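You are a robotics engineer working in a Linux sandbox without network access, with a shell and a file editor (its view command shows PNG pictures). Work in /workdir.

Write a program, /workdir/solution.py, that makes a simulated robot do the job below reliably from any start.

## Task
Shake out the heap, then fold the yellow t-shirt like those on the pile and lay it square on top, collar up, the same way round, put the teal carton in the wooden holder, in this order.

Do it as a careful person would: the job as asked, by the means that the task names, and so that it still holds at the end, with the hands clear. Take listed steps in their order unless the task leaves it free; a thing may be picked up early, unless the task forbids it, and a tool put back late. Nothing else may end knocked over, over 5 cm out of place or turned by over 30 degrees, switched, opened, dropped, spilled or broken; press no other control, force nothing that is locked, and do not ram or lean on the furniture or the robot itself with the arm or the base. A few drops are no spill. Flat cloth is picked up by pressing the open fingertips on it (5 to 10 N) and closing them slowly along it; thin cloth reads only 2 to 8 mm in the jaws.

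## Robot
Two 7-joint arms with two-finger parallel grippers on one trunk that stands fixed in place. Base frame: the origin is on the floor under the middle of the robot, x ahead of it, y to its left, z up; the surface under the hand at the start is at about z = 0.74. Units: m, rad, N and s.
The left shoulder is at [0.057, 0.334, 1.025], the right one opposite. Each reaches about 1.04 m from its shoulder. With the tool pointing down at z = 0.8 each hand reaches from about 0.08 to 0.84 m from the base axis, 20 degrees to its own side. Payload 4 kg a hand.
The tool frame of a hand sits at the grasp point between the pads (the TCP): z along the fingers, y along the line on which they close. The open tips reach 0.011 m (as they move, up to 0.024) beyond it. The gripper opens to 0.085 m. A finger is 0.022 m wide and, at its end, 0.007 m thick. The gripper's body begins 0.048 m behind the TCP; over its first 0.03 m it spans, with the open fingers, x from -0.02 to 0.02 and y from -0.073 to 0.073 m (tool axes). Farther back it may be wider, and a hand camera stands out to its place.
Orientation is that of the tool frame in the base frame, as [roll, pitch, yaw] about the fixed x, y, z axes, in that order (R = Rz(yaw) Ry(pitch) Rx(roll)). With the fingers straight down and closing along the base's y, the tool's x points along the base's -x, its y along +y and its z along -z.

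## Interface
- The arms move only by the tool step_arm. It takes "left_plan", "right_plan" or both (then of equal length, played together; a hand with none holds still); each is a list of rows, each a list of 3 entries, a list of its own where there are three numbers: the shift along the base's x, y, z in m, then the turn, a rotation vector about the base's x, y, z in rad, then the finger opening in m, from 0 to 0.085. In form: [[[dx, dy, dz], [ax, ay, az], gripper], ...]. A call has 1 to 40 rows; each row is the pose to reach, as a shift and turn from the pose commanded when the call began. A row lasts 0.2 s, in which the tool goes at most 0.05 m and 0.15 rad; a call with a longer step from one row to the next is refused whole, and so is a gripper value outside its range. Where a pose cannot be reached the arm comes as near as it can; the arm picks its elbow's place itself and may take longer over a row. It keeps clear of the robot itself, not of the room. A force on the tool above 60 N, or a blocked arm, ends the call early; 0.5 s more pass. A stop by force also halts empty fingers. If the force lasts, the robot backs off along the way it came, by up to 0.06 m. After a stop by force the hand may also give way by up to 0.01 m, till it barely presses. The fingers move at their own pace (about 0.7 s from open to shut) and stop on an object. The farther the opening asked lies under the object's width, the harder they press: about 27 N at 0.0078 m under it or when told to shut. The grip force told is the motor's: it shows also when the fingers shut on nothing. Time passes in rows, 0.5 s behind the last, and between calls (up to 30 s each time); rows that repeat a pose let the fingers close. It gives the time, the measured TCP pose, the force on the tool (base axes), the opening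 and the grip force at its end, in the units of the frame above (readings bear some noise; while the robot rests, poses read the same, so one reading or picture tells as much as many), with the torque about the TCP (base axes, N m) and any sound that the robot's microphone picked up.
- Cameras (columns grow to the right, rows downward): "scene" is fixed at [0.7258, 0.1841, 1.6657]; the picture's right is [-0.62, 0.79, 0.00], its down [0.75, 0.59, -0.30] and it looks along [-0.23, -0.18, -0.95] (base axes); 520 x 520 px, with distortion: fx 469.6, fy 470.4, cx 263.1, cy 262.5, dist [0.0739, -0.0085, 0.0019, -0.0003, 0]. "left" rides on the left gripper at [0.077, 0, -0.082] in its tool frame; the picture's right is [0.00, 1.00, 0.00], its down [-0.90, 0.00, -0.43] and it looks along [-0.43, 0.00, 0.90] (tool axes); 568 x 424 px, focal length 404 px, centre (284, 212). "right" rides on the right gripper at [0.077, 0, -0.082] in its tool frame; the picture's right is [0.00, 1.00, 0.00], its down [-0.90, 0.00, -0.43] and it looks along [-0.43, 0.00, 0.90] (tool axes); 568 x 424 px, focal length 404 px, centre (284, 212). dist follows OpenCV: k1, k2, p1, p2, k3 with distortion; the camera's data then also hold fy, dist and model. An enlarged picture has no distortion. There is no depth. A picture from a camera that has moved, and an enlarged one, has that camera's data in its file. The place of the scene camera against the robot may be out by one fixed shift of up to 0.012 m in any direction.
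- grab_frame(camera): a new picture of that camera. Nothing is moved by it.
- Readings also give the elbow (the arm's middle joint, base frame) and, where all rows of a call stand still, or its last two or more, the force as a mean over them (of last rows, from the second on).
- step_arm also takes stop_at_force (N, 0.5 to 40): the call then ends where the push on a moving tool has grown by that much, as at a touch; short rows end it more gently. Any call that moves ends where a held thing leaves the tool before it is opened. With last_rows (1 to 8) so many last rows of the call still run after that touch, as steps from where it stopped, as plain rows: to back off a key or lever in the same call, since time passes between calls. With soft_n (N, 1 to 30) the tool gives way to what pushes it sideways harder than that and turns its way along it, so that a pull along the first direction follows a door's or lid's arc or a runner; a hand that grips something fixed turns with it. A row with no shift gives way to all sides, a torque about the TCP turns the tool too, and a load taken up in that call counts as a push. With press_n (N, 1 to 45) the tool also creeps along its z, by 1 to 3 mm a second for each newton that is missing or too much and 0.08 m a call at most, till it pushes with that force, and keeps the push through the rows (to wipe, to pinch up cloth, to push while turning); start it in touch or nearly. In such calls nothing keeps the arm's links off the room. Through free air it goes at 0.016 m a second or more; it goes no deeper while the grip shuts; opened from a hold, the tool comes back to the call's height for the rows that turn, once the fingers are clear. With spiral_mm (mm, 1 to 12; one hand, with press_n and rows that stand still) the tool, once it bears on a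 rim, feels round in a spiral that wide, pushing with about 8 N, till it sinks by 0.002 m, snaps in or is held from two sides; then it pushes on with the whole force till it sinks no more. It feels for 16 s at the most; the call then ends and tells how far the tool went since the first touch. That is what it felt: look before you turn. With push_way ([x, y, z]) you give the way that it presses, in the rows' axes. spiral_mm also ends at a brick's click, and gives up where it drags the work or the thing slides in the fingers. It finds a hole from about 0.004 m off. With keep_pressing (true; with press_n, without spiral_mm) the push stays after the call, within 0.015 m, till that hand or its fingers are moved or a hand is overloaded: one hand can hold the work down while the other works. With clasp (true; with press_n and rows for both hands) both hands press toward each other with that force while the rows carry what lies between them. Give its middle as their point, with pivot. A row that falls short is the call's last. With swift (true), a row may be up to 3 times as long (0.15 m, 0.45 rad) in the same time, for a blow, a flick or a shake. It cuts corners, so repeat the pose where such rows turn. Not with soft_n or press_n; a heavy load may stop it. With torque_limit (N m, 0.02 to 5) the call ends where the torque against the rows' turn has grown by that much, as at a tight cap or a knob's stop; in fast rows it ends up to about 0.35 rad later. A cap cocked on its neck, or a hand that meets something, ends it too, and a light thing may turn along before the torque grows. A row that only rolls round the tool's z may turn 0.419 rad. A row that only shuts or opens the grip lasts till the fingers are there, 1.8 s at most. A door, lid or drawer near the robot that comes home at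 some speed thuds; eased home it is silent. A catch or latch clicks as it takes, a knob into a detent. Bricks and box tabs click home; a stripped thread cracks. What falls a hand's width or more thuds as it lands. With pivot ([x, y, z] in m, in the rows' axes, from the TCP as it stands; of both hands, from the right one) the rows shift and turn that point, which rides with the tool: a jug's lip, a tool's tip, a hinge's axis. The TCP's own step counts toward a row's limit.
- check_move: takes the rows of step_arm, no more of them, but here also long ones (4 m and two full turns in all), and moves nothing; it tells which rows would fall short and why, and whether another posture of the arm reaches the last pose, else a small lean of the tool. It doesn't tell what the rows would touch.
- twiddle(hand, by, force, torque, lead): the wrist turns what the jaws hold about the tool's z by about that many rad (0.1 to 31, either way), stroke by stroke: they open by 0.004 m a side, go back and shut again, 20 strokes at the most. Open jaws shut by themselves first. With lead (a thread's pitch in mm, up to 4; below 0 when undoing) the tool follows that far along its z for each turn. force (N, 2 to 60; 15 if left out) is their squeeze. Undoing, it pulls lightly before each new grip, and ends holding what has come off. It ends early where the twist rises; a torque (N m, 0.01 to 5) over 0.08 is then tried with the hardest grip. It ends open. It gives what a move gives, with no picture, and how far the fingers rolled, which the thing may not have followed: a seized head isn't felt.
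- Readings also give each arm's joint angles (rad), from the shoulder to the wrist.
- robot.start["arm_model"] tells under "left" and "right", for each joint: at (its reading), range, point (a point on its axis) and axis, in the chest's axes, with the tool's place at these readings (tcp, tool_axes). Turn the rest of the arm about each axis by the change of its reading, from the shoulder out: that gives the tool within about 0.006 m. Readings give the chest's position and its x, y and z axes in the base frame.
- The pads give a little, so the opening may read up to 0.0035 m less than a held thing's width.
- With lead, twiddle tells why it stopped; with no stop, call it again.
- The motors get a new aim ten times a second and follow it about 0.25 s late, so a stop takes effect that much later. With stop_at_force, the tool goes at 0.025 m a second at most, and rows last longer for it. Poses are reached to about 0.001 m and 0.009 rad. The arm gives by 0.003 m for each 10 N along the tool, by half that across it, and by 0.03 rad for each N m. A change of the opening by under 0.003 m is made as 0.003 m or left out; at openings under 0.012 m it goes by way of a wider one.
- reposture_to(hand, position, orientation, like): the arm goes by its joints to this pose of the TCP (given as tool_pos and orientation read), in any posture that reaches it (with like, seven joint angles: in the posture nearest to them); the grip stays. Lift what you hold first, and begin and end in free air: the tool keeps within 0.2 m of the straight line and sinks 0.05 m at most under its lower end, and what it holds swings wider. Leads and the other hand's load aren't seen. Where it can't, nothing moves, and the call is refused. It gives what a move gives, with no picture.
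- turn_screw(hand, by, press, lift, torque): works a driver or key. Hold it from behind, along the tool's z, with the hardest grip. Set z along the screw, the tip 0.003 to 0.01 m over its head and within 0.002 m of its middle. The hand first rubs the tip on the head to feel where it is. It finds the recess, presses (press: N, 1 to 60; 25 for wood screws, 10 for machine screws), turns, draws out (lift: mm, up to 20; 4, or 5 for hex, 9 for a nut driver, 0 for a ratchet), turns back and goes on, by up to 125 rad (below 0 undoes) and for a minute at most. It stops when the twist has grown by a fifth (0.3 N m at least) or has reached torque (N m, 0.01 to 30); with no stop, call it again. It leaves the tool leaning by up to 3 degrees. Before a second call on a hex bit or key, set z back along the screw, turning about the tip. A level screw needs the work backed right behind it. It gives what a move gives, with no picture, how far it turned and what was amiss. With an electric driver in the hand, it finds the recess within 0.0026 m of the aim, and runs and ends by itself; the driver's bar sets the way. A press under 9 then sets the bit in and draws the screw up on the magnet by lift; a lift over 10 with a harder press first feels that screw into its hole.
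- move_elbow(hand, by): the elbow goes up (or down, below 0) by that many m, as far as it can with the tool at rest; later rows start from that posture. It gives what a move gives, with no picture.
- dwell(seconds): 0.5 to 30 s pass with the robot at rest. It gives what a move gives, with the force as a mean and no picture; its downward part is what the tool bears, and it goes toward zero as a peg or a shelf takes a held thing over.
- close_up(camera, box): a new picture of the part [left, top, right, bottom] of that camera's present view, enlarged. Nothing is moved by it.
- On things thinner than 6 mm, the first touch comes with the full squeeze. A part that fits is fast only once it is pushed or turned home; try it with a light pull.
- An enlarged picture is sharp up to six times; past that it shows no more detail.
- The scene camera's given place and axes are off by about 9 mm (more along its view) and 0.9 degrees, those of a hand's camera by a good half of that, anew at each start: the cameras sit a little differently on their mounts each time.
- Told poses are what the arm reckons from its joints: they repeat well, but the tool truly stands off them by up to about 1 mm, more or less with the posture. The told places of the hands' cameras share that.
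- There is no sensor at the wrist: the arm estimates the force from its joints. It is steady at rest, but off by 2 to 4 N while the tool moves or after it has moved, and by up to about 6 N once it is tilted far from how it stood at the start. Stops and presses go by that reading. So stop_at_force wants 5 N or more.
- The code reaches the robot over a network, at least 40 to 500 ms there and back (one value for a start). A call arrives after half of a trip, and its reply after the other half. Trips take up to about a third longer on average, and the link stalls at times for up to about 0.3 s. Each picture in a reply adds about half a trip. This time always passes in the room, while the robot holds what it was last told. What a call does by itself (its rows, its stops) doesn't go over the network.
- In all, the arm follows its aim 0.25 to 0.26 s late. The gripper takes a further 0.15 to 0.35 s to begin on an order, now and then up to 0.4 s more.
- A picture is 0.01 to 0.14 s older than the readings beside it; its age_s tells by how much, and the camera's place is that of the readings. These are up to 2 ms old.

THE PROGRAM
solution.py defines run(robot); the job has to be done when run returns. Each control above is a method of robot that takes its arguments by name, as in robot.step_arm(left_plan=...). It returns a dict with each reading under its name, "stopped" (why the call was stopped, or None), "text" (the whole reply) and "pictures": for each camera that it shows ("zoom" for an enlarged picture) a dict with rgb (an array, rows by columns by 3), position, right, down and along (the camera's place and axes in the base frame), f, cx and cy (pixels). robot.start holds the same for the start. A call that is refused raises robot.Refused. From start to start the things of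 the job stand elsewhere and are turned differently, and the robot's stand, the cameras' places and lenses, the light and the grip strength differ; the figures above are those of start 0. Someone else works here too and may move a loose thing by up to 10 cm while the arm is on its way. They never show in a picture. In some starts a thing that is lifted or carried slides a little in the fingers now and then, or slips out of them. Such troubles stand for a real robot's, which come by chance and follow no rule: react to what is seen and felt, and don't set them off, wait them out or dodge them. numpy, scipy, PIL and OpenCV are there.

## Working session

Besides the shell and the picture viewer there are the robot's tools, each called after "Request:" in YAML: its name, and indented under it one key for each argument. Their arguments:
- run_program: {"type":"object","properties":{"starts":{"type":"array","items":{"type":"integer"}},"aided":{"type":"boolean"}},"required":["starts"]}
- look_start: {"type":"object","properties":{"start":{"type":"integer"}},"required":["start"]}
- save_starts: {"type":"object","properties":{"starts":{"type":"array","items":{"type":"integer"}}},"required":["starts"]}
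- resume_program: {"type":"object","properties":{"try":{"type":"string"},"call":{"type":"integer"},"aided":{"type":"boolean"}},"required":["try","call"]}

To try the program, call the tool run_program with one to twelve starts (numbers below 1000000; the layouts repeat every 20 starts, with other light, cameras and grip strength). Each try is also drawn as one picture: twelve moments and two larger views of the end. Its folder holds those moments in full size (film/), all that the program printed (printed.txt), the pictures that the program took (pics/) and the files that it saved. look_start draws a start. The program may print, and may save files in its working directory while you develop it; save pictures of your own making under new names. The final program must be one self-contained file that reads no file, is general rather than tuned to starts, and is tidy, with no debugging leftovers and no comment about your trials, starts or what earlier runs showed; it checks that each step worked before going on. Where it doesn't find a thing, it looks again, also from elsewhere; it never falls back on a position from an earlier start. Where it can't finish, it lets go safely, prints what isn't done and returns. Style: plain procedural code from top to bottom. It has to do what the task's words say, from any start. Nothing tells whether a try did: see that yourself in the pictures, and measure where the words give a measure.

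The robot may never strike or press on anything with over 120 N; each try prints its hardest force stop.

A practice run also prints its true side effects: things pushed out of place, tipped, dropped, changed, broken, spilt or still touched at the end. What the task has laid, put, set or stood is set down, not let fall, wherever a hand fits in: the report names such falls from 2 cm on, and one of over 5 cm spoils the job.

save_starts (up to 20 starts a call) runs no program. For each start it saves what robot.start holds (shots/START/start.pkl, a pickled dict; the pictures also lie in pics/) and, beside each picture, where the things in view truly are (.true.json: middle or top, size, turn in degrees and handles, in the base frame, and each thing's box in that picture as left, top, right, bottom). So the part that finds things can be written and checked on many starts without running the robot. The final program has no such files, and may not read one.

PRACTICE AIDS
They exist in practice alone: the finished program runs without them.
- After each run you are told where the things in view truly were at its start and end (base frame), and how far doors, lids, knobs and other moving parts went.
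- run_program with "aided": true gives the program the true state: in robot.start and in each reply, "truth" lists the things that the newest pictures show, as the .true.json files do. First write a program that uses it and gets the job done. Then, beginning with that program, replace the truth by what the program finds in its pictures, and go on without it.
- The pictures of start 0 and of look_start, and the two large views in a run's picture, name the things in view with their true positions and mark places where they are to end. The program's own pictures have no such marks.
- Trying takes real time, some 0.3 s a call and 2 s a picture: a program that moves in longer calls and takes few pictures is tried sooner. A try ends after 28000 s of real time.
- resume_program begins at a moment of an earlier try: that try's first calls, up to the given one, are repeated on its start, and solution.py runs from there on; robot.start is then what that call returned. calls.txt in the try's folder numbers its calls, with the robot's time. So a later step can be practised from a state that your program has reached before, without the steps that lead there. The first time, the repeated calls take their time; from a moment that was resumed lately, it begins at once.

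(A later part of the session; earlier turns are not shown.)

Request:
run_program:
  starts: [0,1,2,3,4,5,6,7,8,9,11,14]
  aided: true

```text
start 0: the program ran to its end; ended at 126 s after 53 calls; force stops 0; side effects: none; picture: runs/009_start0/film.png
truly, at the start (base frame, m): yellow t-shirt middle [0.678, 0.07, 0.775], its own corners (two of the hem, then the upper outer ends) [[0.722, 0.063, 0.741], [0.672, 0.043, 0.742], [0.562, 0.061, 0.741], [0.718, 0.128, 0.741]], the middle of its top edge [0.649, 0.071, 0.796], 18% lying open; teal carton middle [0.574, 0.291, 0.763], turned -92.0 degrees; wooden holder top [0.719, 0.277, 0.753], turned -96.0 degrees; folded yellow t-shirt middle [0.66, 0.446, 0.78], turned -95.0 degrees; pile board middle [0.661, 0.405, 0.753], turned -96.0 degrees; folded yellow t-shirt middle [0.67, 0.445, 0.759], turned -97.0 degrees
truly, at the end (base frame, m): yellow t-shirt middle [0.585, -0.197, 0.764], its own corners (two of the hem, then the upper outer ends) [[0.669, -0.248, 0.742], [0.567, -0.144, 0.819], [0.722, -0.167, 0.742], [0.697, -0.223, 0.746]], the middle of its top edge [0.538, -0.182, 0.794], 20% lying open; teal carton middle [0.574, 0.291, 0.763], turned -92.0 degrees; wooden holder top [0.719, 0.277, 0.753], turned -96.0 degrees; folded yellow t-shirt middle [0.66, 0.446, 0.78], turned -95.0 degrees; pile board middle [0.661, 0.405, 0.753], turned -96.0 degrees; folded yellow t-shirt middle [0.67, 0.445, 0.759], turned -97.0 degrees

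start 1: the program ran to its end; ended at 137 s after 57 calls; force stops 0; side effects: none; picture: runs/009_start1/film.png
truly, at the start (base frame, m): yellow t-shirt middle [0.652, 0.07, 0.775], its own corners (two of the hem, then the upper outer ends) [[0.608, 0.077, 0.741], [0.658, 0.097, 0.742], [0.767, 0.08, 0.741], [0.612, 0.012, 0.741]], the middle of its top edge [0.681, 0.069, 0.796], 18% lying open; teal carton middle [0.565, 0.307, 0.763], turned -107.0 degrees; wooden holder top [0.7, 0.256, 0.753], turned -111.0 degrees
truly, at the end (base frame, m): yellow t-shirt middle [0.668, -0.104, 0.745], its own corners (two of the hem, then the upper outer ends) [[0.475, -0.236, 0.767], [0.751, -0.197, 0.751], [0.916, -0.102, 0.742], [0.489, 0.069, 0.745]], the middle of its top edge [0.73, 0.072, 0.742], 81% lying open; teal carton middle [0.565, 0.307, 0.763], turned -107.0 degrees; wooden holder top [0.7, 0.256, 0.753], turned -111.0 degrees; folded yellow t-shirt middle [0.688, 0.434, 0.78], turned -110.0 degrees; pile board middle [0.678, 0.395, 0.753], turned -111.0 degrees; folded yellow t-shirt middle [0.697, 0.437, 0.759], turned -112.0 degrees

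start 2: the program ran to its end; ended at 160 s after 59 calls; force stops 0; side effects: none; picture: runs/009_start2/film.png
truly, at the start (base frame, m): yellow t-shirt middle [0.652, 0.07, 0.775], its own corners (two of the hem, then the upper outer ends) [[0.608, 0.077, 0.741], [0.658, 0.097, 0.742], [0.767, 0.08, 0.741], [0.612, 0.012, 0.741]], the middle of its top edge [0.681, 0.069, 0.796], 18% lying open; teal carton middle [0.541, 0.266, 0.763], turned -91.0 degrees; wooden holder top [0.685, 0.253, 0.753], turned -95.0 degrees; folded yellow t-shirt middle [0.624, 0.421, 0.78], turned -94.0 degrees; pile board middle [0.626, 0.381, 0.753], turned -95.0 degrees; folded yellow t-shirt middle [0.634, 0.421, 0.759], turned -96.0 degrees
truly, at the end (base frame, m): yellow t-shirt middle [0.645, -0.085, 0.745], its own corners (two of the hem, then the upper outer ends) [[0.763, 0.144, 0.745], [0.503, 0.089, 0.75], [0.475, -0.242, 0.769], [0.861, -0.111, 0.741]], the middle of its top edge [0.674, -0.272, 0.742], 91% lying open; teal carton middle [0.541, 0.266, 0.763], turned -91.0 degrees; wooden holder top [0.685, 0.253, 0.753], turned -95.0 degrees; folded yellow t-shirt middle [0.624, 0.421, 0.78], turned -94.0 degrees; folded yellow t-shirt middle [0.634, 0.421, 0.759], turned -96.0 degrees; pile board middle [0.626, 0.381, 0.753], turned -95.0 degrees

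start 3: the program ran to its end; ended at 116 s after 53 calls; force stops 0; side effects: none; picture: runs/009_start3/film.png
truly, at the start (base frame, m): yellow t-shirt middle [0.678, 0.071, 0.775], its own corners (two of the hem, then the upper outer ends) [[0.722, 0.063, 0.741], [0.672, 0.044, 0.742], [0.562, 0.061, 0.741], [0.718, 0.128, 0.741]], the middle of its top edge [0.649, 0.071, 0.796], 18% lying open; teal carton middle [0.568, 0.317, 0.763], turned -102.0 degrees; wooden holder top [0.707, 0.276, 0.753], turned -106.0 degrees; folded yellow t-shirt middle [0.68, 0.453, 0.78], turned -105.0 degrees; pile board middle [0.673, 0.413, 0.753], turned -106.0 degrees; folded yellow t-shirt middle [0.689, 0.453, 0.759], turned -107.0 degrees
truly, at the end (base frame, m): yellow t-shirt middle [0.624, -0.072, 0.752], its own corners (two of the hem, then the upper outer ends) [[0.819, -0.196, 0.757], [0.744, -0.103, 0.746], [0.545, 0.081, 0.76], [0.708, -0.119, 0.741]], the middle of its top edge [0.583, 0.045, 0.742], 41% lying open; teal carton middle [0.568, 0.317, 0.763], turned -102.0 degrees; wooden holder top [0.707, 0.276, 0.753], turned -106.0 degrees; folded yellow t-shirt middle [0.68, 0.453, 0.78], turned -105.0 degrees; pile board middle [0.673, 0.413, 0.753], turned -106.0 degrees; folded yellow t-shirt middle [0.689, 0.453, 0.759], turned -107.0 degrees

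start 4: the program ran to its end; ended at 150 s after 59 calls; force stops 0; side effects: none; picture: runs/009_start4/film.png
truly, at the start (base frame, m): yellow t-shirt middle [0.656, 0.073, 0.772], its own corners (two of the hem, then the upper outer ends) [[0.66, -0.006, 0.741], [0.651, 0.066, 0.741], [0.754, 0.123, 0.741], [0.579, 0.019, 0.741]], the middle of its top edge [0.678, 0.157, 0.745], 20% lying open; teal carton middle [0.562, 0.289, 0.763], turned -93.0 degrees; wooden holder top [0.706, 0.272, 0.753], turned -97.0 degrees; folded yellow t-shirt middle [0.651, 0.442, 0.78], turned -96.0 degrees; pile board middle [0.651, 0.401, 0.753], turned -97.0 degrees; folded yellow t-shirt middle [0.661, 0.439, 0.759], turned -98.0 degrees
truly, at the end (base frame, m): yellow t-shirt middle [0.69, -0.103, 0.745], its own corners (two of the hem, then the upper outer ends) [[0.461, 0.035, 0.742], [0.487, -0.244, 0.751], [0.836, -0.244, 0.751], [0.776, 0.081, 0.741]], the middle of its top edge [0.887, -0.115, 0.742], 90% lying open; teal carton middle [0.562, 0.289, 0.763], turned -93.0 degrees; wooden holder top [0.706, 0.272, 0.753], turned -97.0 degrees; folded yellow t-shirt middle [0.651, 0.442, 0.78], turned -96.0 degrees; pile board middle [0.651, 0.401, 0.753], turned -97.0 degrees; folded yellow t-shirt middle [0.661, 0.439, 0.759], turned -98.0 degrees

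start 5: the program ran to its end; ended at 151 s after 59 calls; force stops 0; side effects: none; picture: runs/009_start5/film.png
truly, at the start (base frame, m): yellow t-shirt middle [0.674, 0.067, 0.772], its own corners (two of the hem, then the upper outer ends) [[0.67, 0.146, 0.741], [0.679, 0.074, 0.741], [0.576, 0.018, 0.741], [0.751, 0.122, 0.741]], the middle of its top edge [0.652, -0.017, 0.745], 20% lying open; teal carton middle [0.578, 0.292, 0.763], turned -93.0 degrees; wooden holder top [0.722, 0.274, 0.753], turned -97.0 degrees; folded yellow t-shirt middle [0.668, 0.444, 0.78], turned -96.0 degrees; pile board middle [0.668, 0.404, 0.753], turned -97.0 degrees; folded yellow t-shirt middle [0.678, 0.442, 0.759], turned -98.0 degrees
truly, at the end (base frame, m): yellow t-shirt middle [0.688, -0.094, 0.746], its own corners (two of the hem, then the upper outer ends) [[0.482, -0.218, 0.758], [0.494, 0.002, 0.742], [0.759, 0.049, 0.741], [0.822, -0.267, 0.75]], the middle of its top edge [0.879, -0.071, 0.742], 83% lying open; teal carton middle [0.578, 0.292, 0.763], turned -93.0 degrees; wooden holder top [0.722, 0.274, 0.753], turned -97.0 degrees; folded yellow t-shirt middle [0.668, 0.444, 0.78], turned -96.0 degrees; pile board middle [0.668, 0.404, 0.753], turned -97.0 degrees; folded yellow t-shirt middle [0.678, 0.442, 0.759], turned -98.0 degrees

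start 6: the program ran to its end; ended at 174 s after 60 calls; force stops 0; side effects: none; picture: runs/009_start6/film.png
truly, at the start (base frame, m): yellow t-shirt middle [0.656, 0.073, 0.772], its own corners (two of the hem, then the upper outer ends) [[0.66, -0.006, 0.741], [0.651, 0.066, 0.741], [0.754, 0.122, 0.741], [0.579, 0.018, 0.741]], the middle of its top edge [0.678, 0.157, 0.745], 20% lying open; teal carton middle [0.546, 0.291, 0.763], turned -92.0 degrees; wooden holder top [0.69, 0.276, 0.753], turned -96.0 degrees; folded yellow t-shirt middle [0.632, 0.445, 0.78], turned -95.0 degrees; pile board middle [0.633, 0.404, 0.753], turned -96.0 degrees; folded yellow t-shirt middle [0.642, 0.444, 0.759], turned -97.0 degrees
truly, at the end (base frame, m): yellow t-shirt middle [0.538, -0.023, 0.75], its own corners (two of the hem, then the upper outer ends) [[0.526, 0.17, 0.754], [0.531, 0.004, 0.742], [0.522, -0.266, 0.741], [0.701, 0.1, 0.748]], the middle of its top edge [0.636, -0.147, 0.742], 50% lying open; teal carton middle [0.546, 0.291, 0.763], turned -92.0 degrees; wooden holder top [0.69, 0.276, 0.753], turned -96.0 degrees; folded yellow t-shirt middle [0.632, 0.445, 0.78], turned -95.0 degrees; pile board middle [0.633, 0.404, 0.753], turned -96.0 degrees; folded yellow t-shirt middle [0.642, 0.444, 0.759], turned -97.0 degrees

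start 7: the program ran to its end; ended at 151 s after 59 calls; force stops 0; side effects: none; picture: runs/009_start7/film.png
truly, at the start (base frame, m): yellow t-shirt middle [0.674, 0.067, 0.772], its own corners (two of the hem, then the upper outer ends) [[0.67, 0.146, 0.741], [0.679, 0.074, 0.741], [0.576, 0.018, 0.741], [0.751, 0.122, 0.741]], the middle of its top edge [0.652, -0.017, 0.745], 20% lying open; teal carton middle [0.542, 0.255, 0.763], turned -87.0 degrees; wooden holder top [0.687, 0.251, 0.753], turned -91.0 degrees; folded yellow t-shirt middle [0.616, 0.415, 0.78], turned -90.0 degrees; pile board middle [0.62, 0.375, 0.753], turned -91.0 degrees; folded yellow t-shirt middle [0.626, 0.418, 0.759], turned -93.0 degrees
truly, at the end (base frame, m): yellow t-shirt middle [0.717, -0.074, 0.744], its own corners (two of the hem, then the upper outer ends) [[0.502, -0.249, 0.756], [0.482, 0.063, 0.752], [0.805, 0.086, 0.741], [0.859, -0.273, 0.765]], the middle of its top edge [0.912, -0.047, 0.742], 92% lying open; teal carton middle [0.542, 0.255, 0.763], turned -87.0 degrees; wooden holder top [0.687, 0.251, 0.753], turned -91.0 degrees; folded yellow t-shirt middle [0.616, 0.415, 0.78], turned -90.0 degrees; folded yellow t-shirt middle [0.626, 0.418, 0.759], turned -93.0 degrees; pile board middle [0.62, 0.375, 0.753], turned -91.0 degrees

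start 8: the program ran to its end; ended at 168 s after 59 calls; force stops 0; side effects: none; picture: runs/009_start8/film.png
truly, at the start (base frame, m): yellow t-shirt middle [0.674, 0.067, 0.772], its own corners (two of the hem, then the upper outer ends) [[0.67, 0.146, 0.741], [0.679, 0.074, 0.741], [0.576, 0.018, 0.741], [0.751, 0.122, 0.741]], the middle of its top edge [0.652, -0.017, 0.745], 20% lying open; teal carton middle [0.571, 0.261, 0.763], turned -82.0 degrees; wooden holder top [0.715, 0.271, 0.753], turned -86.0 degrees; folded yellow t-shirt middle [0.629, 0.428, 0.78], turned -85.0 degrees; pile board middle [0.637, 0.388, 0.753], turned -86.0 degrees; folded yellow t-shirt middle [0.641, 0.435, 0.759], turned -87.0 degrees
truly, at the end (base frame, m): yellow t-shirt middle [0.705, -0.068, 0.744], its own corners (two of the hem, then the upper outer ends) [[0.481, -0.225, 0.749], [0.488, 0.073, 0.742], [0.785, 0.087, 0.746], [0.846, -0.259, 0.755]], the middle of its top edge [0.902, -0.053, 0.742], 92% lying open; teal carton middle [0.571, 0.261, 0.763], turned -82.0 degrees; wooden holder top [0.715, 0.271, 0.753], turned -86.0 degrees; folded yellow t-shirt middle [0.629, 0.428, 0.78], turned -85.0 degrees; folded yellow t-shirt middle [0.641, 0.435, 0.759], turned -87.0 degrees; pile board middle [0.637, 0.388, 0.753], turned -86.0 degrees

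start 9: the program ran to its end; ended at 128 s after 59 calls; force stops 0; side effects: none; picture: runs/009_start9/film.png
truly, at the start (base frame, m): yellow t-shirt middle [0.674, 0.067, 0.772], its own corners (two of the hem, then the upper outer ends) [[0.67, 0.146, 0.741], [0.679, 0.074, 0.741], [0.576, 0.018, 0.741], [0.751, 0.122, 0.741]], the middle of its top edge [0.652, -0.017, 0.745], 20% lying open; teal carton middle [0.552, 0.285, 0.763], turned -85.0 degrees; wooden holder top [0.697, 0.287, 0.753], turned -89.0 degrees; pile board middle [0.626, 0.408, 0.753], turned -89.0 degrees; folded yellow t-shirt middle [0.62, 0.448, 0.78], turned -88.0 degrees; folded yellow t-shirt middle [0.63, 0.453, 0.759], turned -91.0 degrees
truly, at the end (base frame, m): yellow t-shirt middle [0.692, -0.093, 0.745], its own corners (two of the hem, then the upper outer ends) [[0.475, -0.205, 0.758], [0.486, 0.045, 0.743], [0.784, 0.059, 0.746], [0.796, -0.329, 0.749]], the middle of its top edge [0.888, -0.089, 0.742], 90% lying open; teal carton middle [0.552, 0.285, 0.763], turned -85.0 degrees; wooden holder top [0.697, 0.287, 0.753], turned -89.0 degrees; folded yellow t-shirt middle [0.62, 0.448, 0.78], turned -88.0 degrees; pile board middle [0.626, 0.408, 0.753], turned -89.0 degrees; folded yellow t-shirt middle [0.63, 0.453, 0.759], turned -91.0 degrees

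start 11: the program ran to its end; ended at 151 s after 59 calls; force stops 0; side effects: none; picture: runs/009_start11/film.png
truly, at the start (base frame, m): yellow t-shirt middle [0.678, 0.07, 0.775], its own corners (two of the hem, then the upper outer ends) [[0.722, 0.063, 0.741], [0.672, 0.043, 0.742], [0.562, 0.061, 0.741], [0.718, 0.128, 0.741]], the middle of its top edge [0.649, 0.071, 0.796], 18% lying open; teal carton middle [0.54, 0.266, 0.763], turned -89.0 degrees; wooden holder top [0.685, 0.258, 0.753], turned -93.0 degrees; folded yellow t-shirt middle [0.619, 0.424, 0.78], turned -92.0 degrees; pile board middle [0.622, 0.384, 0.753], turned -93.0 degrees; folded yellow t-shirt middle [0.629, 0.425, 0.759], turned -95.0 degrees
truly, at the end (base frame, m): yellow t-shirt middle [0.644, -0.079, 0.748], its own corners (two of the hem, then the upper outer ends) [[0.721, -0.28, 0.742], [0.504, -0.209, 0.75], [0.494, 0.079, 0.743], [0.868, -0.118, 0.746]], the middle of its top edge [0.714, 0.072, 0.744], 77% lying open; teal carton middle [0.54, 0.266, 0.763], turned -89.0 degrees; wooden holder top [0.685, 0.258, 0.753], turned -93.0 degrees; folded yellow t-shirt middle [0.619, 0.424, 0.78], turned -92.0 degrees; folded yellow t-shirt middle [0.629, 0.425, 0.759], turned -95.0 degrees; pile board middle [0.622, 0.384, 0.753], turned -93.0 degrees

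start 14: the program ran to its end; ended at 145 s after 59 calls; force stops 0; side effects: none; picture: runs/009_start14/film.png
truly, at the start (base frame, m): yellow t-shirt middle [0.656, 0.073, 0.772], its own corners (two of the hem, then the upper outer ends) [[0.66, -0.006, 0.741], [0.651, 0.066, 0.741], [0.754, 0.123, 0.741], [0.579, 0.019, 0.741]], the middle of its top edge [0.678, 0.157, 0.745], 20% lying open; teal carton middle [0.572, 0.281, 0.763], turned -98.0 degrees; wooden holder top [0.714, 0.25, 0.753], turned -102.0 degrees; pile board middle [0.672, 0.384, 0.753], turned -102.0 degrees; folded yellow t-shirt middle [0.675, 0.424, 0.78], turned -101.0 degrees; folded yellow t-shirt middle [0.685, 0.422, 0.759], turned -104.0 degrees
truly, at the end (base frame, m): yellow t-shirt middle [0.699, -0.079, 0.747], its own corners (two of the hem, then the upper outer ends) [[0.477, -0.202, 0.748], [0.483, 0.042, 0.742], [0.759, 0.088, 0.746], [0.834, -0.181, 0.759]], the middle of its top edge [0.889, -0.063, 0.746], 82% lying open; teal carton middle [0.572, 0.281, 0.763], turned -98.0 degrees; wooden holder top [0.714, 0.25, 0.753], turned -102.0 degrees; folded yellow t-shirt middle [0.675, 0.424, 0.78], turned -101.0 degrees; pile board middle [0.672, 0.384, 0.753], turned -102.0 degrees; folded yellow t-shirt middle [0.685, 0.422, 0.759], turned -104.0 degrees
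```

```bash
cd /workdir; cat > dev/grid.py <<'EOF'
import sys,glob,os,cv2,numpy as np,re
run=sys.argv[1]; pat=sys.argv[2]; w=int(sys.argv[3]) if len(sys.argv)>3 else 260
only=sys.argv[4].split(',') if len(sys.argv)>4 else None
rows=[]
for d in sorted(glob.glob(f'/workdir/runs/{run}_start*'),key=lambda s:int(s.split('start')[1])):
    if only and d.split('start')[1] not in only: continue
    fs=[f for f in sorted(glob.glob(d+'/*.png'),key=os.path.basename) if re.search(pat,os.path.basename(f))]
    ims=[]
    for f in fs:
        i=cv2.imread(f); h=int(w*310/340); k=min(w/i.shape[1],h/i.shape[0]); i=cv2.resize(i,None,fx=k,fy=k,interpolation=cv2.INTER_AREA if k<1 else cv2.INTER_CUBIC)
        c=np.zeros((h,w,3),np.uint8); c[:i.shape[0],:i.shape[1]]=i[:h,:w]
        cv2.putText(c,d.split('start')[1]+' '+os.path.basename(f)[:-4],(2,h-4),0,0.42,(0,0,255),1); ims.append(c)
    if ims: rows.append(ims)
n=max(map(len,rows)); per=max(1,2000//(n*w)) 
if n*w>2000:
    c=2000//w; rows=[r[i:i+c] for r in rows for i in range(0,len(r),c)]; n=c
R=[np.hstack(r+[np.zeros_like(r[0])]*(n-len(r))) for r in rows]
while len(R)%per: R.append(np.zeros_like(R[0]))
cv2.imwrite('/workdir/view/m.jpg',np.vstack([np.hstack(R[i:i+per]) for i in range(0,len(R),per)]),[cv2.IMWRITE_JPEG_QUALITY,90])
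EOF
python3 dev/grid.py 009 look 200; for d in runs/009_*; do echo $d $(grep -c MISSED $d/log.txt) $(grep WIDTH $d/log.txt | cut -c7-11) $(grep -o "lies_open': [0-9.]*" $d/log.txt | cut -d' ' -f2| tr '\n' ' '); done
```

```text
runs/009_start0 0 0.18 0.31 0.23 0.28 0.2
runs/009_start1 0 0.342 0.309 0.18 0.19 0.4 0.65 0.81
runs/009_start11 0 0.232 0.273 0.353 0.18 0.36 0.73 0.77 0.77
runs/009_start14 0 0.188 0.224 0.297 0.2 0.39 0.65 0.66 0.82
runs/009_start2 0 0.279 0.362 0.341 0.18 0.36 0.91 0.85 0.91
runs/009_start3 0 0.18 0.32 0.22 0.29 0.41
runs/009_start4 0 0.340 0.350 0.297 0.2 0.37 0.52 0.89 0.9
runs/009_start5 0 0.455 0.349 0.257 0.2 0.43 0.39 0.82 0.83
runs/009_start6 0 0.409 0.258 0.489 0.2 0.4 0.55 0.5 0.5
runs/009_start7 0 0.479 0.369 0.304 0.2 0.42 0.44 0.85 0.92
runs/009_start8 0 0.481 0.349 0.295 0.2 0.42 0.43 0.88 0.92
runs/009_start9 0 0.436 0.345 0.259 0.2 0.33 0.63 0.78 0.9
```

View /workdir/view/m.jpg

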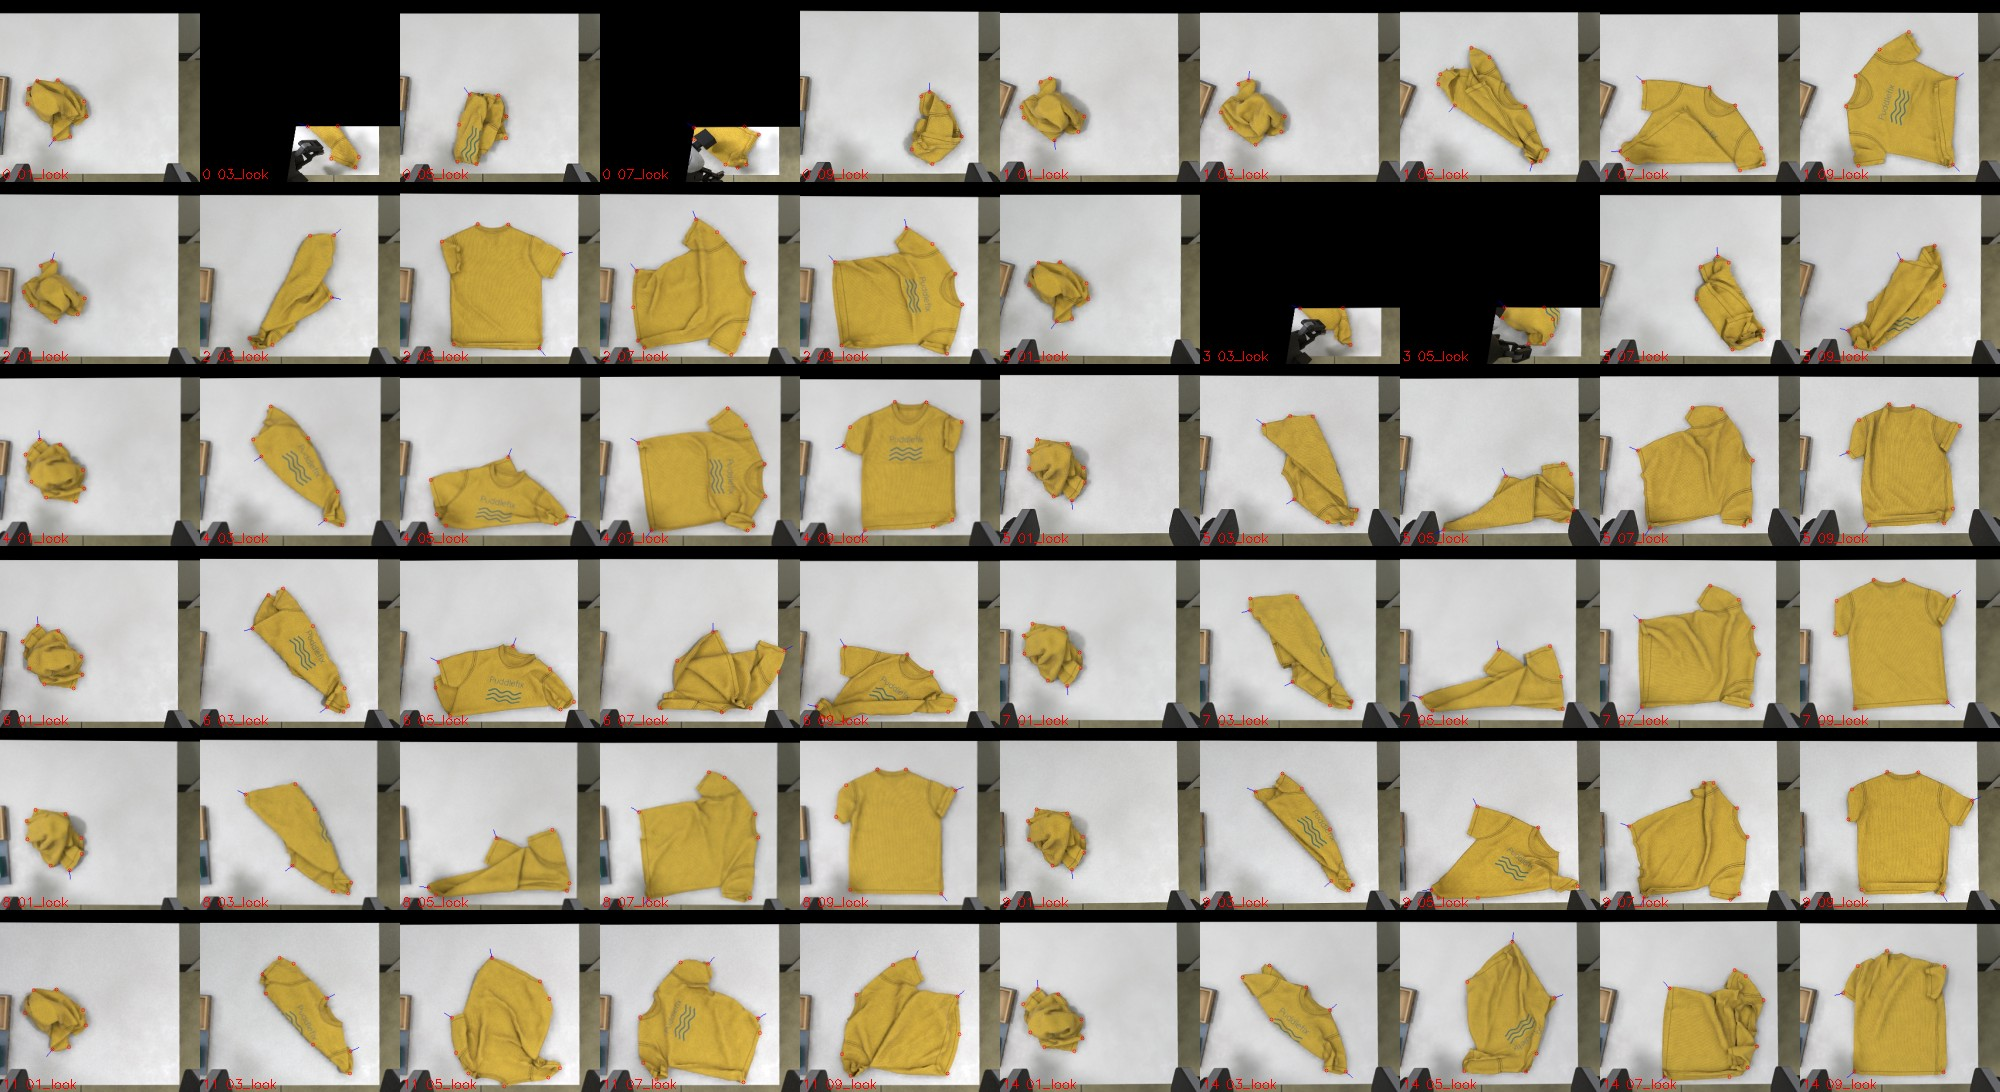

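```bash
cd /workdir; head -22 runs/009_start0/log.txt | cut -c1-210; echo; head -16 runs/009_start1/log.txt | cut -c1-210; echo; sed -n 14,48p runs/009_start8/log.txt | cut -c1-190; tail -1 runs/009_start8/calls.txt
```

```text
posture left 8.4 [0.024, 0.065, 0.031, 1.799, -0.003, 1.079, 0.01]
posture right 16.2 [-0.054, 0.066, -0.051, 1.798, 0.0, 1.079, 0.005]
  l t=18.2 w3 [0.45 0.33 1.05] e0.001 r0.00 0.0852 [1.9, 1.3, 0.3] [0.0, 0.1, 0.0, 1.8, -0.0, 1.1, 0.0] 
  r t=18.2 w3 [ 0.53  -0.08   1.299] e0.001 r0.00 0.0852 [1.1, -1.1, -2.5] [0.6, 0.3, -0.2, 0.9, 0.4, 1.6, -0.6] 
DUMP 01_look {'own_corners': [[0.722, 0.063, 0.741], [0.672, 0.043, 0.742], [0.562, 0.061, 0.741], [0.718, 0.128, 0.741]], 'neck': [0.649, 0.071, 0.796], 'lies_open': 0.18, 'top_z': 0.857}
IT 0 area 0.026 length 0.222 2.9182650365329925
  l t=21.4 w2 [0.577 0.066 0.839] e0.001 r0.00 0.0504 [0.3, 2.6, 0.2] [0.7, 0.9, 0.4, 1.3, -0.4, 1.1, -1.1] 
  r t=21.4 w2 [ 0.45  -0.329  1.05 ] e0.001 r0.00 0.0852 [0.2, 0.7, -0.9] [0.0, 0.1, 0.0, 1.8, -0.0, 1.1, 0.0] 
  l t=22.7 w7 [0.579 0.066 0.767] e0.005 r0.01 0.0512 [2.2, 1.1, 7.2] [0.7, 1.0, 0.4, 1.3, -0.4, 0.9, -1.1] 
  l t=26.2 w49 [0.579 0.066 0.77 ] e0.003 r0.00 0.004 [1.8, -0.7, 6.5] [0.7, 0.9, 0.4, 1.3, -0.4, 0.9, -1.1] 
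  l t=30.7 w53 [0.799 0.07  1.337] e0.004 r0.00 0.0036 [0.7, 1.6, 0.4] [0.5, 0.6, 0.4, 0.5, -0.4, 1.0, -1.1] 
  l t=35.2 w40 [0.798 0.071 1.337] e0.001 r0.00 0.0036 [2.7, 2.3, 1.1] [0.5, 0.6, 0.4, 0.5, -0.4, 1.0, -1.1] 
  l t=40.0 w43 [ 0.502 -0.227  0.786] e0.007 r0.00 0.0036 [0.6, 0.1, -0.1] [1.0, 1.2, 0.4, 0.7, -0.4, 1.3, -1.6] 
  l t=41.5 w11 [ 0.503 -0.227  0.785] e0.001 r0.00 0.0396 [0.9, -0.4, -0.4] [1.0, 1.2, 0.4, 0.7, -0.4, 1.3, -1.6] 
  l t=42.6 w8 [ 0.502 -0.228  0.788] e0.087 r0.00 0.0396 [1.0, 0.1, -0.9] [1.0, 1.2, 0.4, 0.6, -0.4, 1.3, -1.6] 
  l t=44.2 w12 [ 0.494 -0.148  0.824] e0.530 r0.78 0.0848 [0.5, 0.8, -1.0] [1.0, 1.0, 0.4, 1.1, -0.4, 1.1, -1.4] 
  r t=44.2 w12 [ 0.452 -0.326  1.054] e0.356 r0.35 0.0852 [1.4, 0.0, -1.6] [0.0, 0.1, 0.0, 1.8, 0.0, 1.1, -0.0] 
DUMP 03_look {'own_corners': [[0.799, 0.016, 0.742], [0.657, -0.076, 0.742], [0.477, -0.271, 0.749], [0.845, -0.026, 0.764]], 'neck': [0.651, -0.177, 0.743], 'lies_open': 0.31, 'top_z': 0.792}
IT 1 area 0.012 length 0.214 -4.7452732674529345
  l t=47.7 w2 [0.45  0.33  1.051] e0.001 r0.00 0.0848 [1.3, 1.1, 1.0] [0.4, 0.1, 0.5, 1.8, -0.0, 1.1, 0.0] 
  r t=47.7 w2 [ 0.605 -0.118  0.839] e0.002 r0.01 0.0504 [0.6, 0.0, -0.6] [0.4, 0.8, 0.0, 1.3, -0.0, 1.0, -0.7] 
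  r t=49.0 w6 [ 0.606 -0.119  0.766] e0.003 r0.01 0.0508 [-0.1, -0.4, 6.6] [0.4, 0.9, 0.0, 1.3, -0.0, 0.9, -0.7] 

posture left 8.4 [-0.023, 0.068, -0.019, 1.796, -0.002, 1.082, 0.007]
posture right 16.4 [-0.01, 0.068, -0.009, 1.796, 0.002, 1.08, 0.002]
  l t=18.4 w2 [0.45 0.33 1.05] e0.001 r0.00 0.0853 [1.2, 2.4, 0.8] [-0.0, 0.1, -0.0, 1.8, 0.0, 1.1, 0.0] 
  r t=18.4 w2 [ 0.529 -0.081  1.3  ] e0.001 r0.00 0.0853 [-1.1, -0.5, 0.3] [0.6, 0.3, -0.2, 0.9, 0.4, 1.6, -0.6] 
DUMP 01_look {'own_corners': [[0.608, 0.077, 0.741], [0.658, 0.097, 0.742], [0.767, 0.08, 0.741], [0.612, 0.012, 0.741]], 'neck': [0.681, 0.069, 0.796], 'lies_open': 0.18, 'top_z': 0.857}
IT 0 area 0.026 length 0.216 2.882614329280408
  l t=21.3 w6 [0.576 0.077 0.839] e0.001 r0.01 0.0505 [2.7, 2.8, 1.3] [0.3, 0.8, -0.2, 1.3, 0.2, 1.0, 0.8] 
  r t=21.3 w6 [ 0.45  -0.331  1.05 ] e0.001 r0.01 0.0853 [0.4, -0.3, 0.3] [0.0, 0.1, 0.0, 1.8, -0.0, 1.1, 0.0] 
  l t=22.5 w18 [0.581 0.077 0.771] e0.010 r0.03 0.0516 [3.5, 1.5, 12.8] [0.3, 0.9, -0.2, 1.4, 0.2, 0.9, 0.8] 
  l t=28.4 w103 [0.578 0.077 0.777] e0.007 r0.01 0.0057 [1.9, 1.2, 7.0] [0.3, 0.9, -0.2, 1.4, 0.2, 0.9, 0.8] 
  l t=29.5 w16 [0.594 0.077 0.898] e0.487 r0.99 0.0 [2.2, 1.2, 1.6] [0.3, 0.8, -0.2, 1.2, 0.2, 1.2, 0.9] stopped in row 4 (left hand): the held thing left the tool; the commanded pose is now the 
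  l t=32.7 w25 [0.593 0.077 0.899] e0.001 r0.00 0.0 [2.1, -0.6, 0.1] [0.3, 0.8, -0.3, 1.2, 0.2, 1.2, 0.9] 
  l t=38.8 w9 [ 0.501 -0.229  0.782] e0.003 r0.00 0.0 [1.2, 0.9, 1.8] [0.8, 1.2, -0.2, 0.6, 0.2, 1.3, 0.4] 
  l t=40.2 w2 [ 0.501 -0.229  0.782] e0.003 r0.00 0.04 [-0.8, 1.8, 0.5] [0.8, 1.2, -0.2, 0.6, 0.2, 1.3, 0.4] 
  l t=41.0 w1 [ 0.501 -0.229  0.782] e0.088 r0.00 0.04 [-0.8, 1.9, 0.6] [0.8, 1.2, -0.2, 0.6, 0.2, 1.3, 0.4] 
  l t=43.7 w2 [0.45 0.33 1.05] e0.000 r0.01 0.0853 [0.6, 1.4, 1.5] [0.2, 0.1, 0.2, 1.8, -0.0, 1.1, 0.0] 

  l t=41.6 w12 [ 0.502 -0.228  0.784] e0.001 r0.00 0.0404 [-1.3, 0.0, -0.9] [0.8, 1.2, -0.2, 0.6, 0.2, 1.3, 0.5] 
  l t=42.8 w7 [ 0.502 -0.228  0.784] e0.089 r0.00 0.0404 [-1.2, 0.1, -1.0] [0.8, 1.2, -0.2, 0.6, 0.2, 1.3, 0.5] 
  l t=45.9 w11 [0.45  0.331 1.05 ] e0.001 r0.01 0.0852 [-2.9, -0.2, -0.4] [0.2, 0.1, 0.2, 1.8, -0.0, 1.1, 0.0] 
  r t=45.9 w11 [ 0.53 -0.08  1.3 ] e0.001 r0.00 0.0852 [0.6, 0.3, 0.3] [0.5, 0.3, -0.2, 0.9, 0.4, 1.6, -0.7] 
DUMP 03_look {'own_corners': [[0.825, 0.104, 0.745], [0.695, -0.053, 0.749], [0.49, -0.243, 0.751], [0.825, 0.001, 0.741]], 'neck': [0.627, -0.046, 0.742], 'lies_open': 0.42, 'top_z': 0.776}
IT 1 area 0.058 length 0.485 5.312106922119571
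  l t=50.7 w3 [0.812 0.092 0.842] e0.000 r0.01 0.05 [-1.3, -0.2, -1.9] [0.3, 1.2, 0.0, 0.6, -0.1, 1.1, 0.2] 
  r t=50.7 w3 [ 0.58  -0.066  0.841] e0.001 r0.00 0.0504 [-0.2, -1.7, -0.3] [0.3, 0.9, -0.3, 1.3, 0.2, 1.1, -0.0] 
  l t=53.0 w9 [0.812 0.092 0.766] e0.001 r0.01 0.05 [-0.6, 0.8, -0.2] [0.3, 1.2, 0.0, 0.6, -0.1, 1.0, 0.2] 
  r t=53.0 w9 [ 0.58  -0.066  0.764] e0.001 r0.00 0.05 [-1.3, 0.2, 1.6] [0.3, 1.0, -0.2, 1.3, 0.3, 0.9, -0.0] 
  l t=59.1 w58 [0.812 0.09  0.768] e0.004 r0.01 0.0028 [-1.6, -0.4, 6.8] [0.3, 1.2, 0.0, 0.6, -0.1, 1.0, 0.2] 
  r t=59.1 w58 [ 0.582 -0.066  0.766] e0.004 r0.01 0.0036 [2.1, -0.8, 6.7] [0.3, 1.0, -0.2, 1.3, 0.3, 0.9, -0.0] 
gaps [0.081, 0.081, 0.094, 0.114, 0.117]
  l t=63.3 w39 [0.739 0.052 1.254] e0.006 r0.01 0.0028 [-0.8, -0.1, 0.0] [0.4, 0.6, 0.2, 0.5, -0.2, 1.3, -0.8] 
  r t=63.3 w39 [ 0.738 -0.211  1.256] e0.005 r0.01 0.0032 [1.1, 1.0, 0.2] [0.0, 0.6, -0.4, 0.5, 0.3, 1.4, 1.3] 
  l t=72.5 w62 [0.739 0.168 1.254] e0.003 r0.01 0.0028 [-0.5, -2.4, -0.1] [0.2, 0.5, 0.1, 0.8, -0.3, 1.2, -0.6] stopped in row 40 (left hand): the force on the tool changed by as much as was
  r t=72.5 w62 [ 0.738 -0.326  1.257] e0.004 r0.01 0.0032 [0.9, 3.4, -0.6] [-0.2, 0.6, -0.5, 0.6, 0.2, 1.4, 1.5] stopped in row 40 (left hand): the force on the tool changed by as much as wa
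WIDTH 0.48119999999999996
  l t=73.8 w9 [0.781 0.16  1.28 ] e0.001 r0.00 0.0028 [-2.9, -1.4, -1.3] [0.3, 0.6, 0.2, 0.6, -0.2, 1.2, -0.7] 
  r t=73.8 w9 [ 0.78  -0.32   1.281] e0.001 r0.01 0.0032 [0.8, 3.6, 0.0] [-0.1, 0.6, -0.4, 0.6, 0.3, 1.3, 1.4] 
  l t=77.7 w31 [0.781 0.161 1.28 ] e0.001 r0.00 0.0028 [-1.3, -1.8, -1.5] [0.3, 0.6, 0.2, 0.6, -0.2, 1.2, -0.7] 
  r t=77.7 w31 [ 0.78 -0.32  1.28] e0.001 r0.01 0.0032 [0.4, 2.7, 0.5] [-0.1, 0.6, -0.4, 0.6, 0.3, 1.2, 1.5] 
  l t=83.5 w39 [0.506 0.161 0.776] e0.001 r0.01 0.0028 [-2.5, -1.1, 1.1] [0.5, 0.7, 0.2, 1.8, -0.2, 0.6, -0.7] 
  r t=83.5 w39 [ 0.505 -0.32   0.776] e0.001 r0.00 0.0028 [1.1, 1.2, 1.5] [-0.2, 0.7, -0.3, 1.8, 0.4, 0.6, 1.2] 
  l t=85.2 w13 [0.506 0.161 0.775] e0.001 r0.01 0.0408 [-0.9, -0.4, -0.4] [0.5, 0.7, 0.2, 1.7, -0.2, 0.7, -0.7] 
  r t=85.2 w13 [ 0.504 -0.321  0.775] e0.001 r0.00 0.04 [1.2, -0.6, -0.3] [-0.2, 0.7, -0.3, 1.8, 0.4, 0.6, 1.2] 
  l t=86.6 w6 [0.465 0.161 0.855] e0.000 r0.00 0.0408 [-3.8, -1.9, -3.2] [0.5, 0.5, 0.2, 1.8, -0.1, 0.8, -0.8] 
  r t=86.6 w6 [ 0.465 -0.321  0.855] e0.001 r0.00 0.04 [0.7, -0.6, 0.6] [-0.3, 0.5, -0.4, 1.9, 0.3, 0.8, 1.2] 
  l t=89.7 w2 [0.45  0.33  1.051] e0.001 r0.01 0.0852 [-1.5, 0.3, 0.7] [0.2, 0.1, 0.2, 1.8, -0.0, 1.1, 0.0] 
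  r t=89.7 w2 [ 0.53 -0.08  1.3 ] e0.000 r0.01 0.0848 [-0.2, -0.3, -0.7] [0.9, 0.3, 0.4, 0.9, 0.2, 1.6, -0.5] 
DUMP 05_look {'own_corners': [[0.509, 0.164, 0.742], [0.536, -0.108, 0.742], [0.694, -0.264, 0.754], [0.676, -0.085, 0.742]], 'neck': [0.511, -0.285, 0.742], 'lies_open': 0.43, 'top_z': 0.77
IT 2 area 0.059 length 0.480 4.4681146930403814
  l t=94.6 w3 [0.498 0.15  0.84 ] e0.001 r0.00 0.05 [-1.0, 0.3, -0.1] [0.5, 0.6, 0.1, 1.7, -0.1, 0.8, -0.2] 
  r t=94.6 w3 [ 0.653 -0.073  0.839] e0.001 r0.01 0.05 [0.0, -0.5, -0.1] [0.2, 1.1, -0.6, 0.9, 0.5, 1.3, 1.3] 
  l t=96.1 w3 [0.498 0.15  0.764] e0.002 r0.01 0.0504 [-2.2, -0.2, 1.6] [0.4, 0.8, 0.1, 1.8, -0.1, 0.6, -0.2] 
59 167.2 s close_up
```

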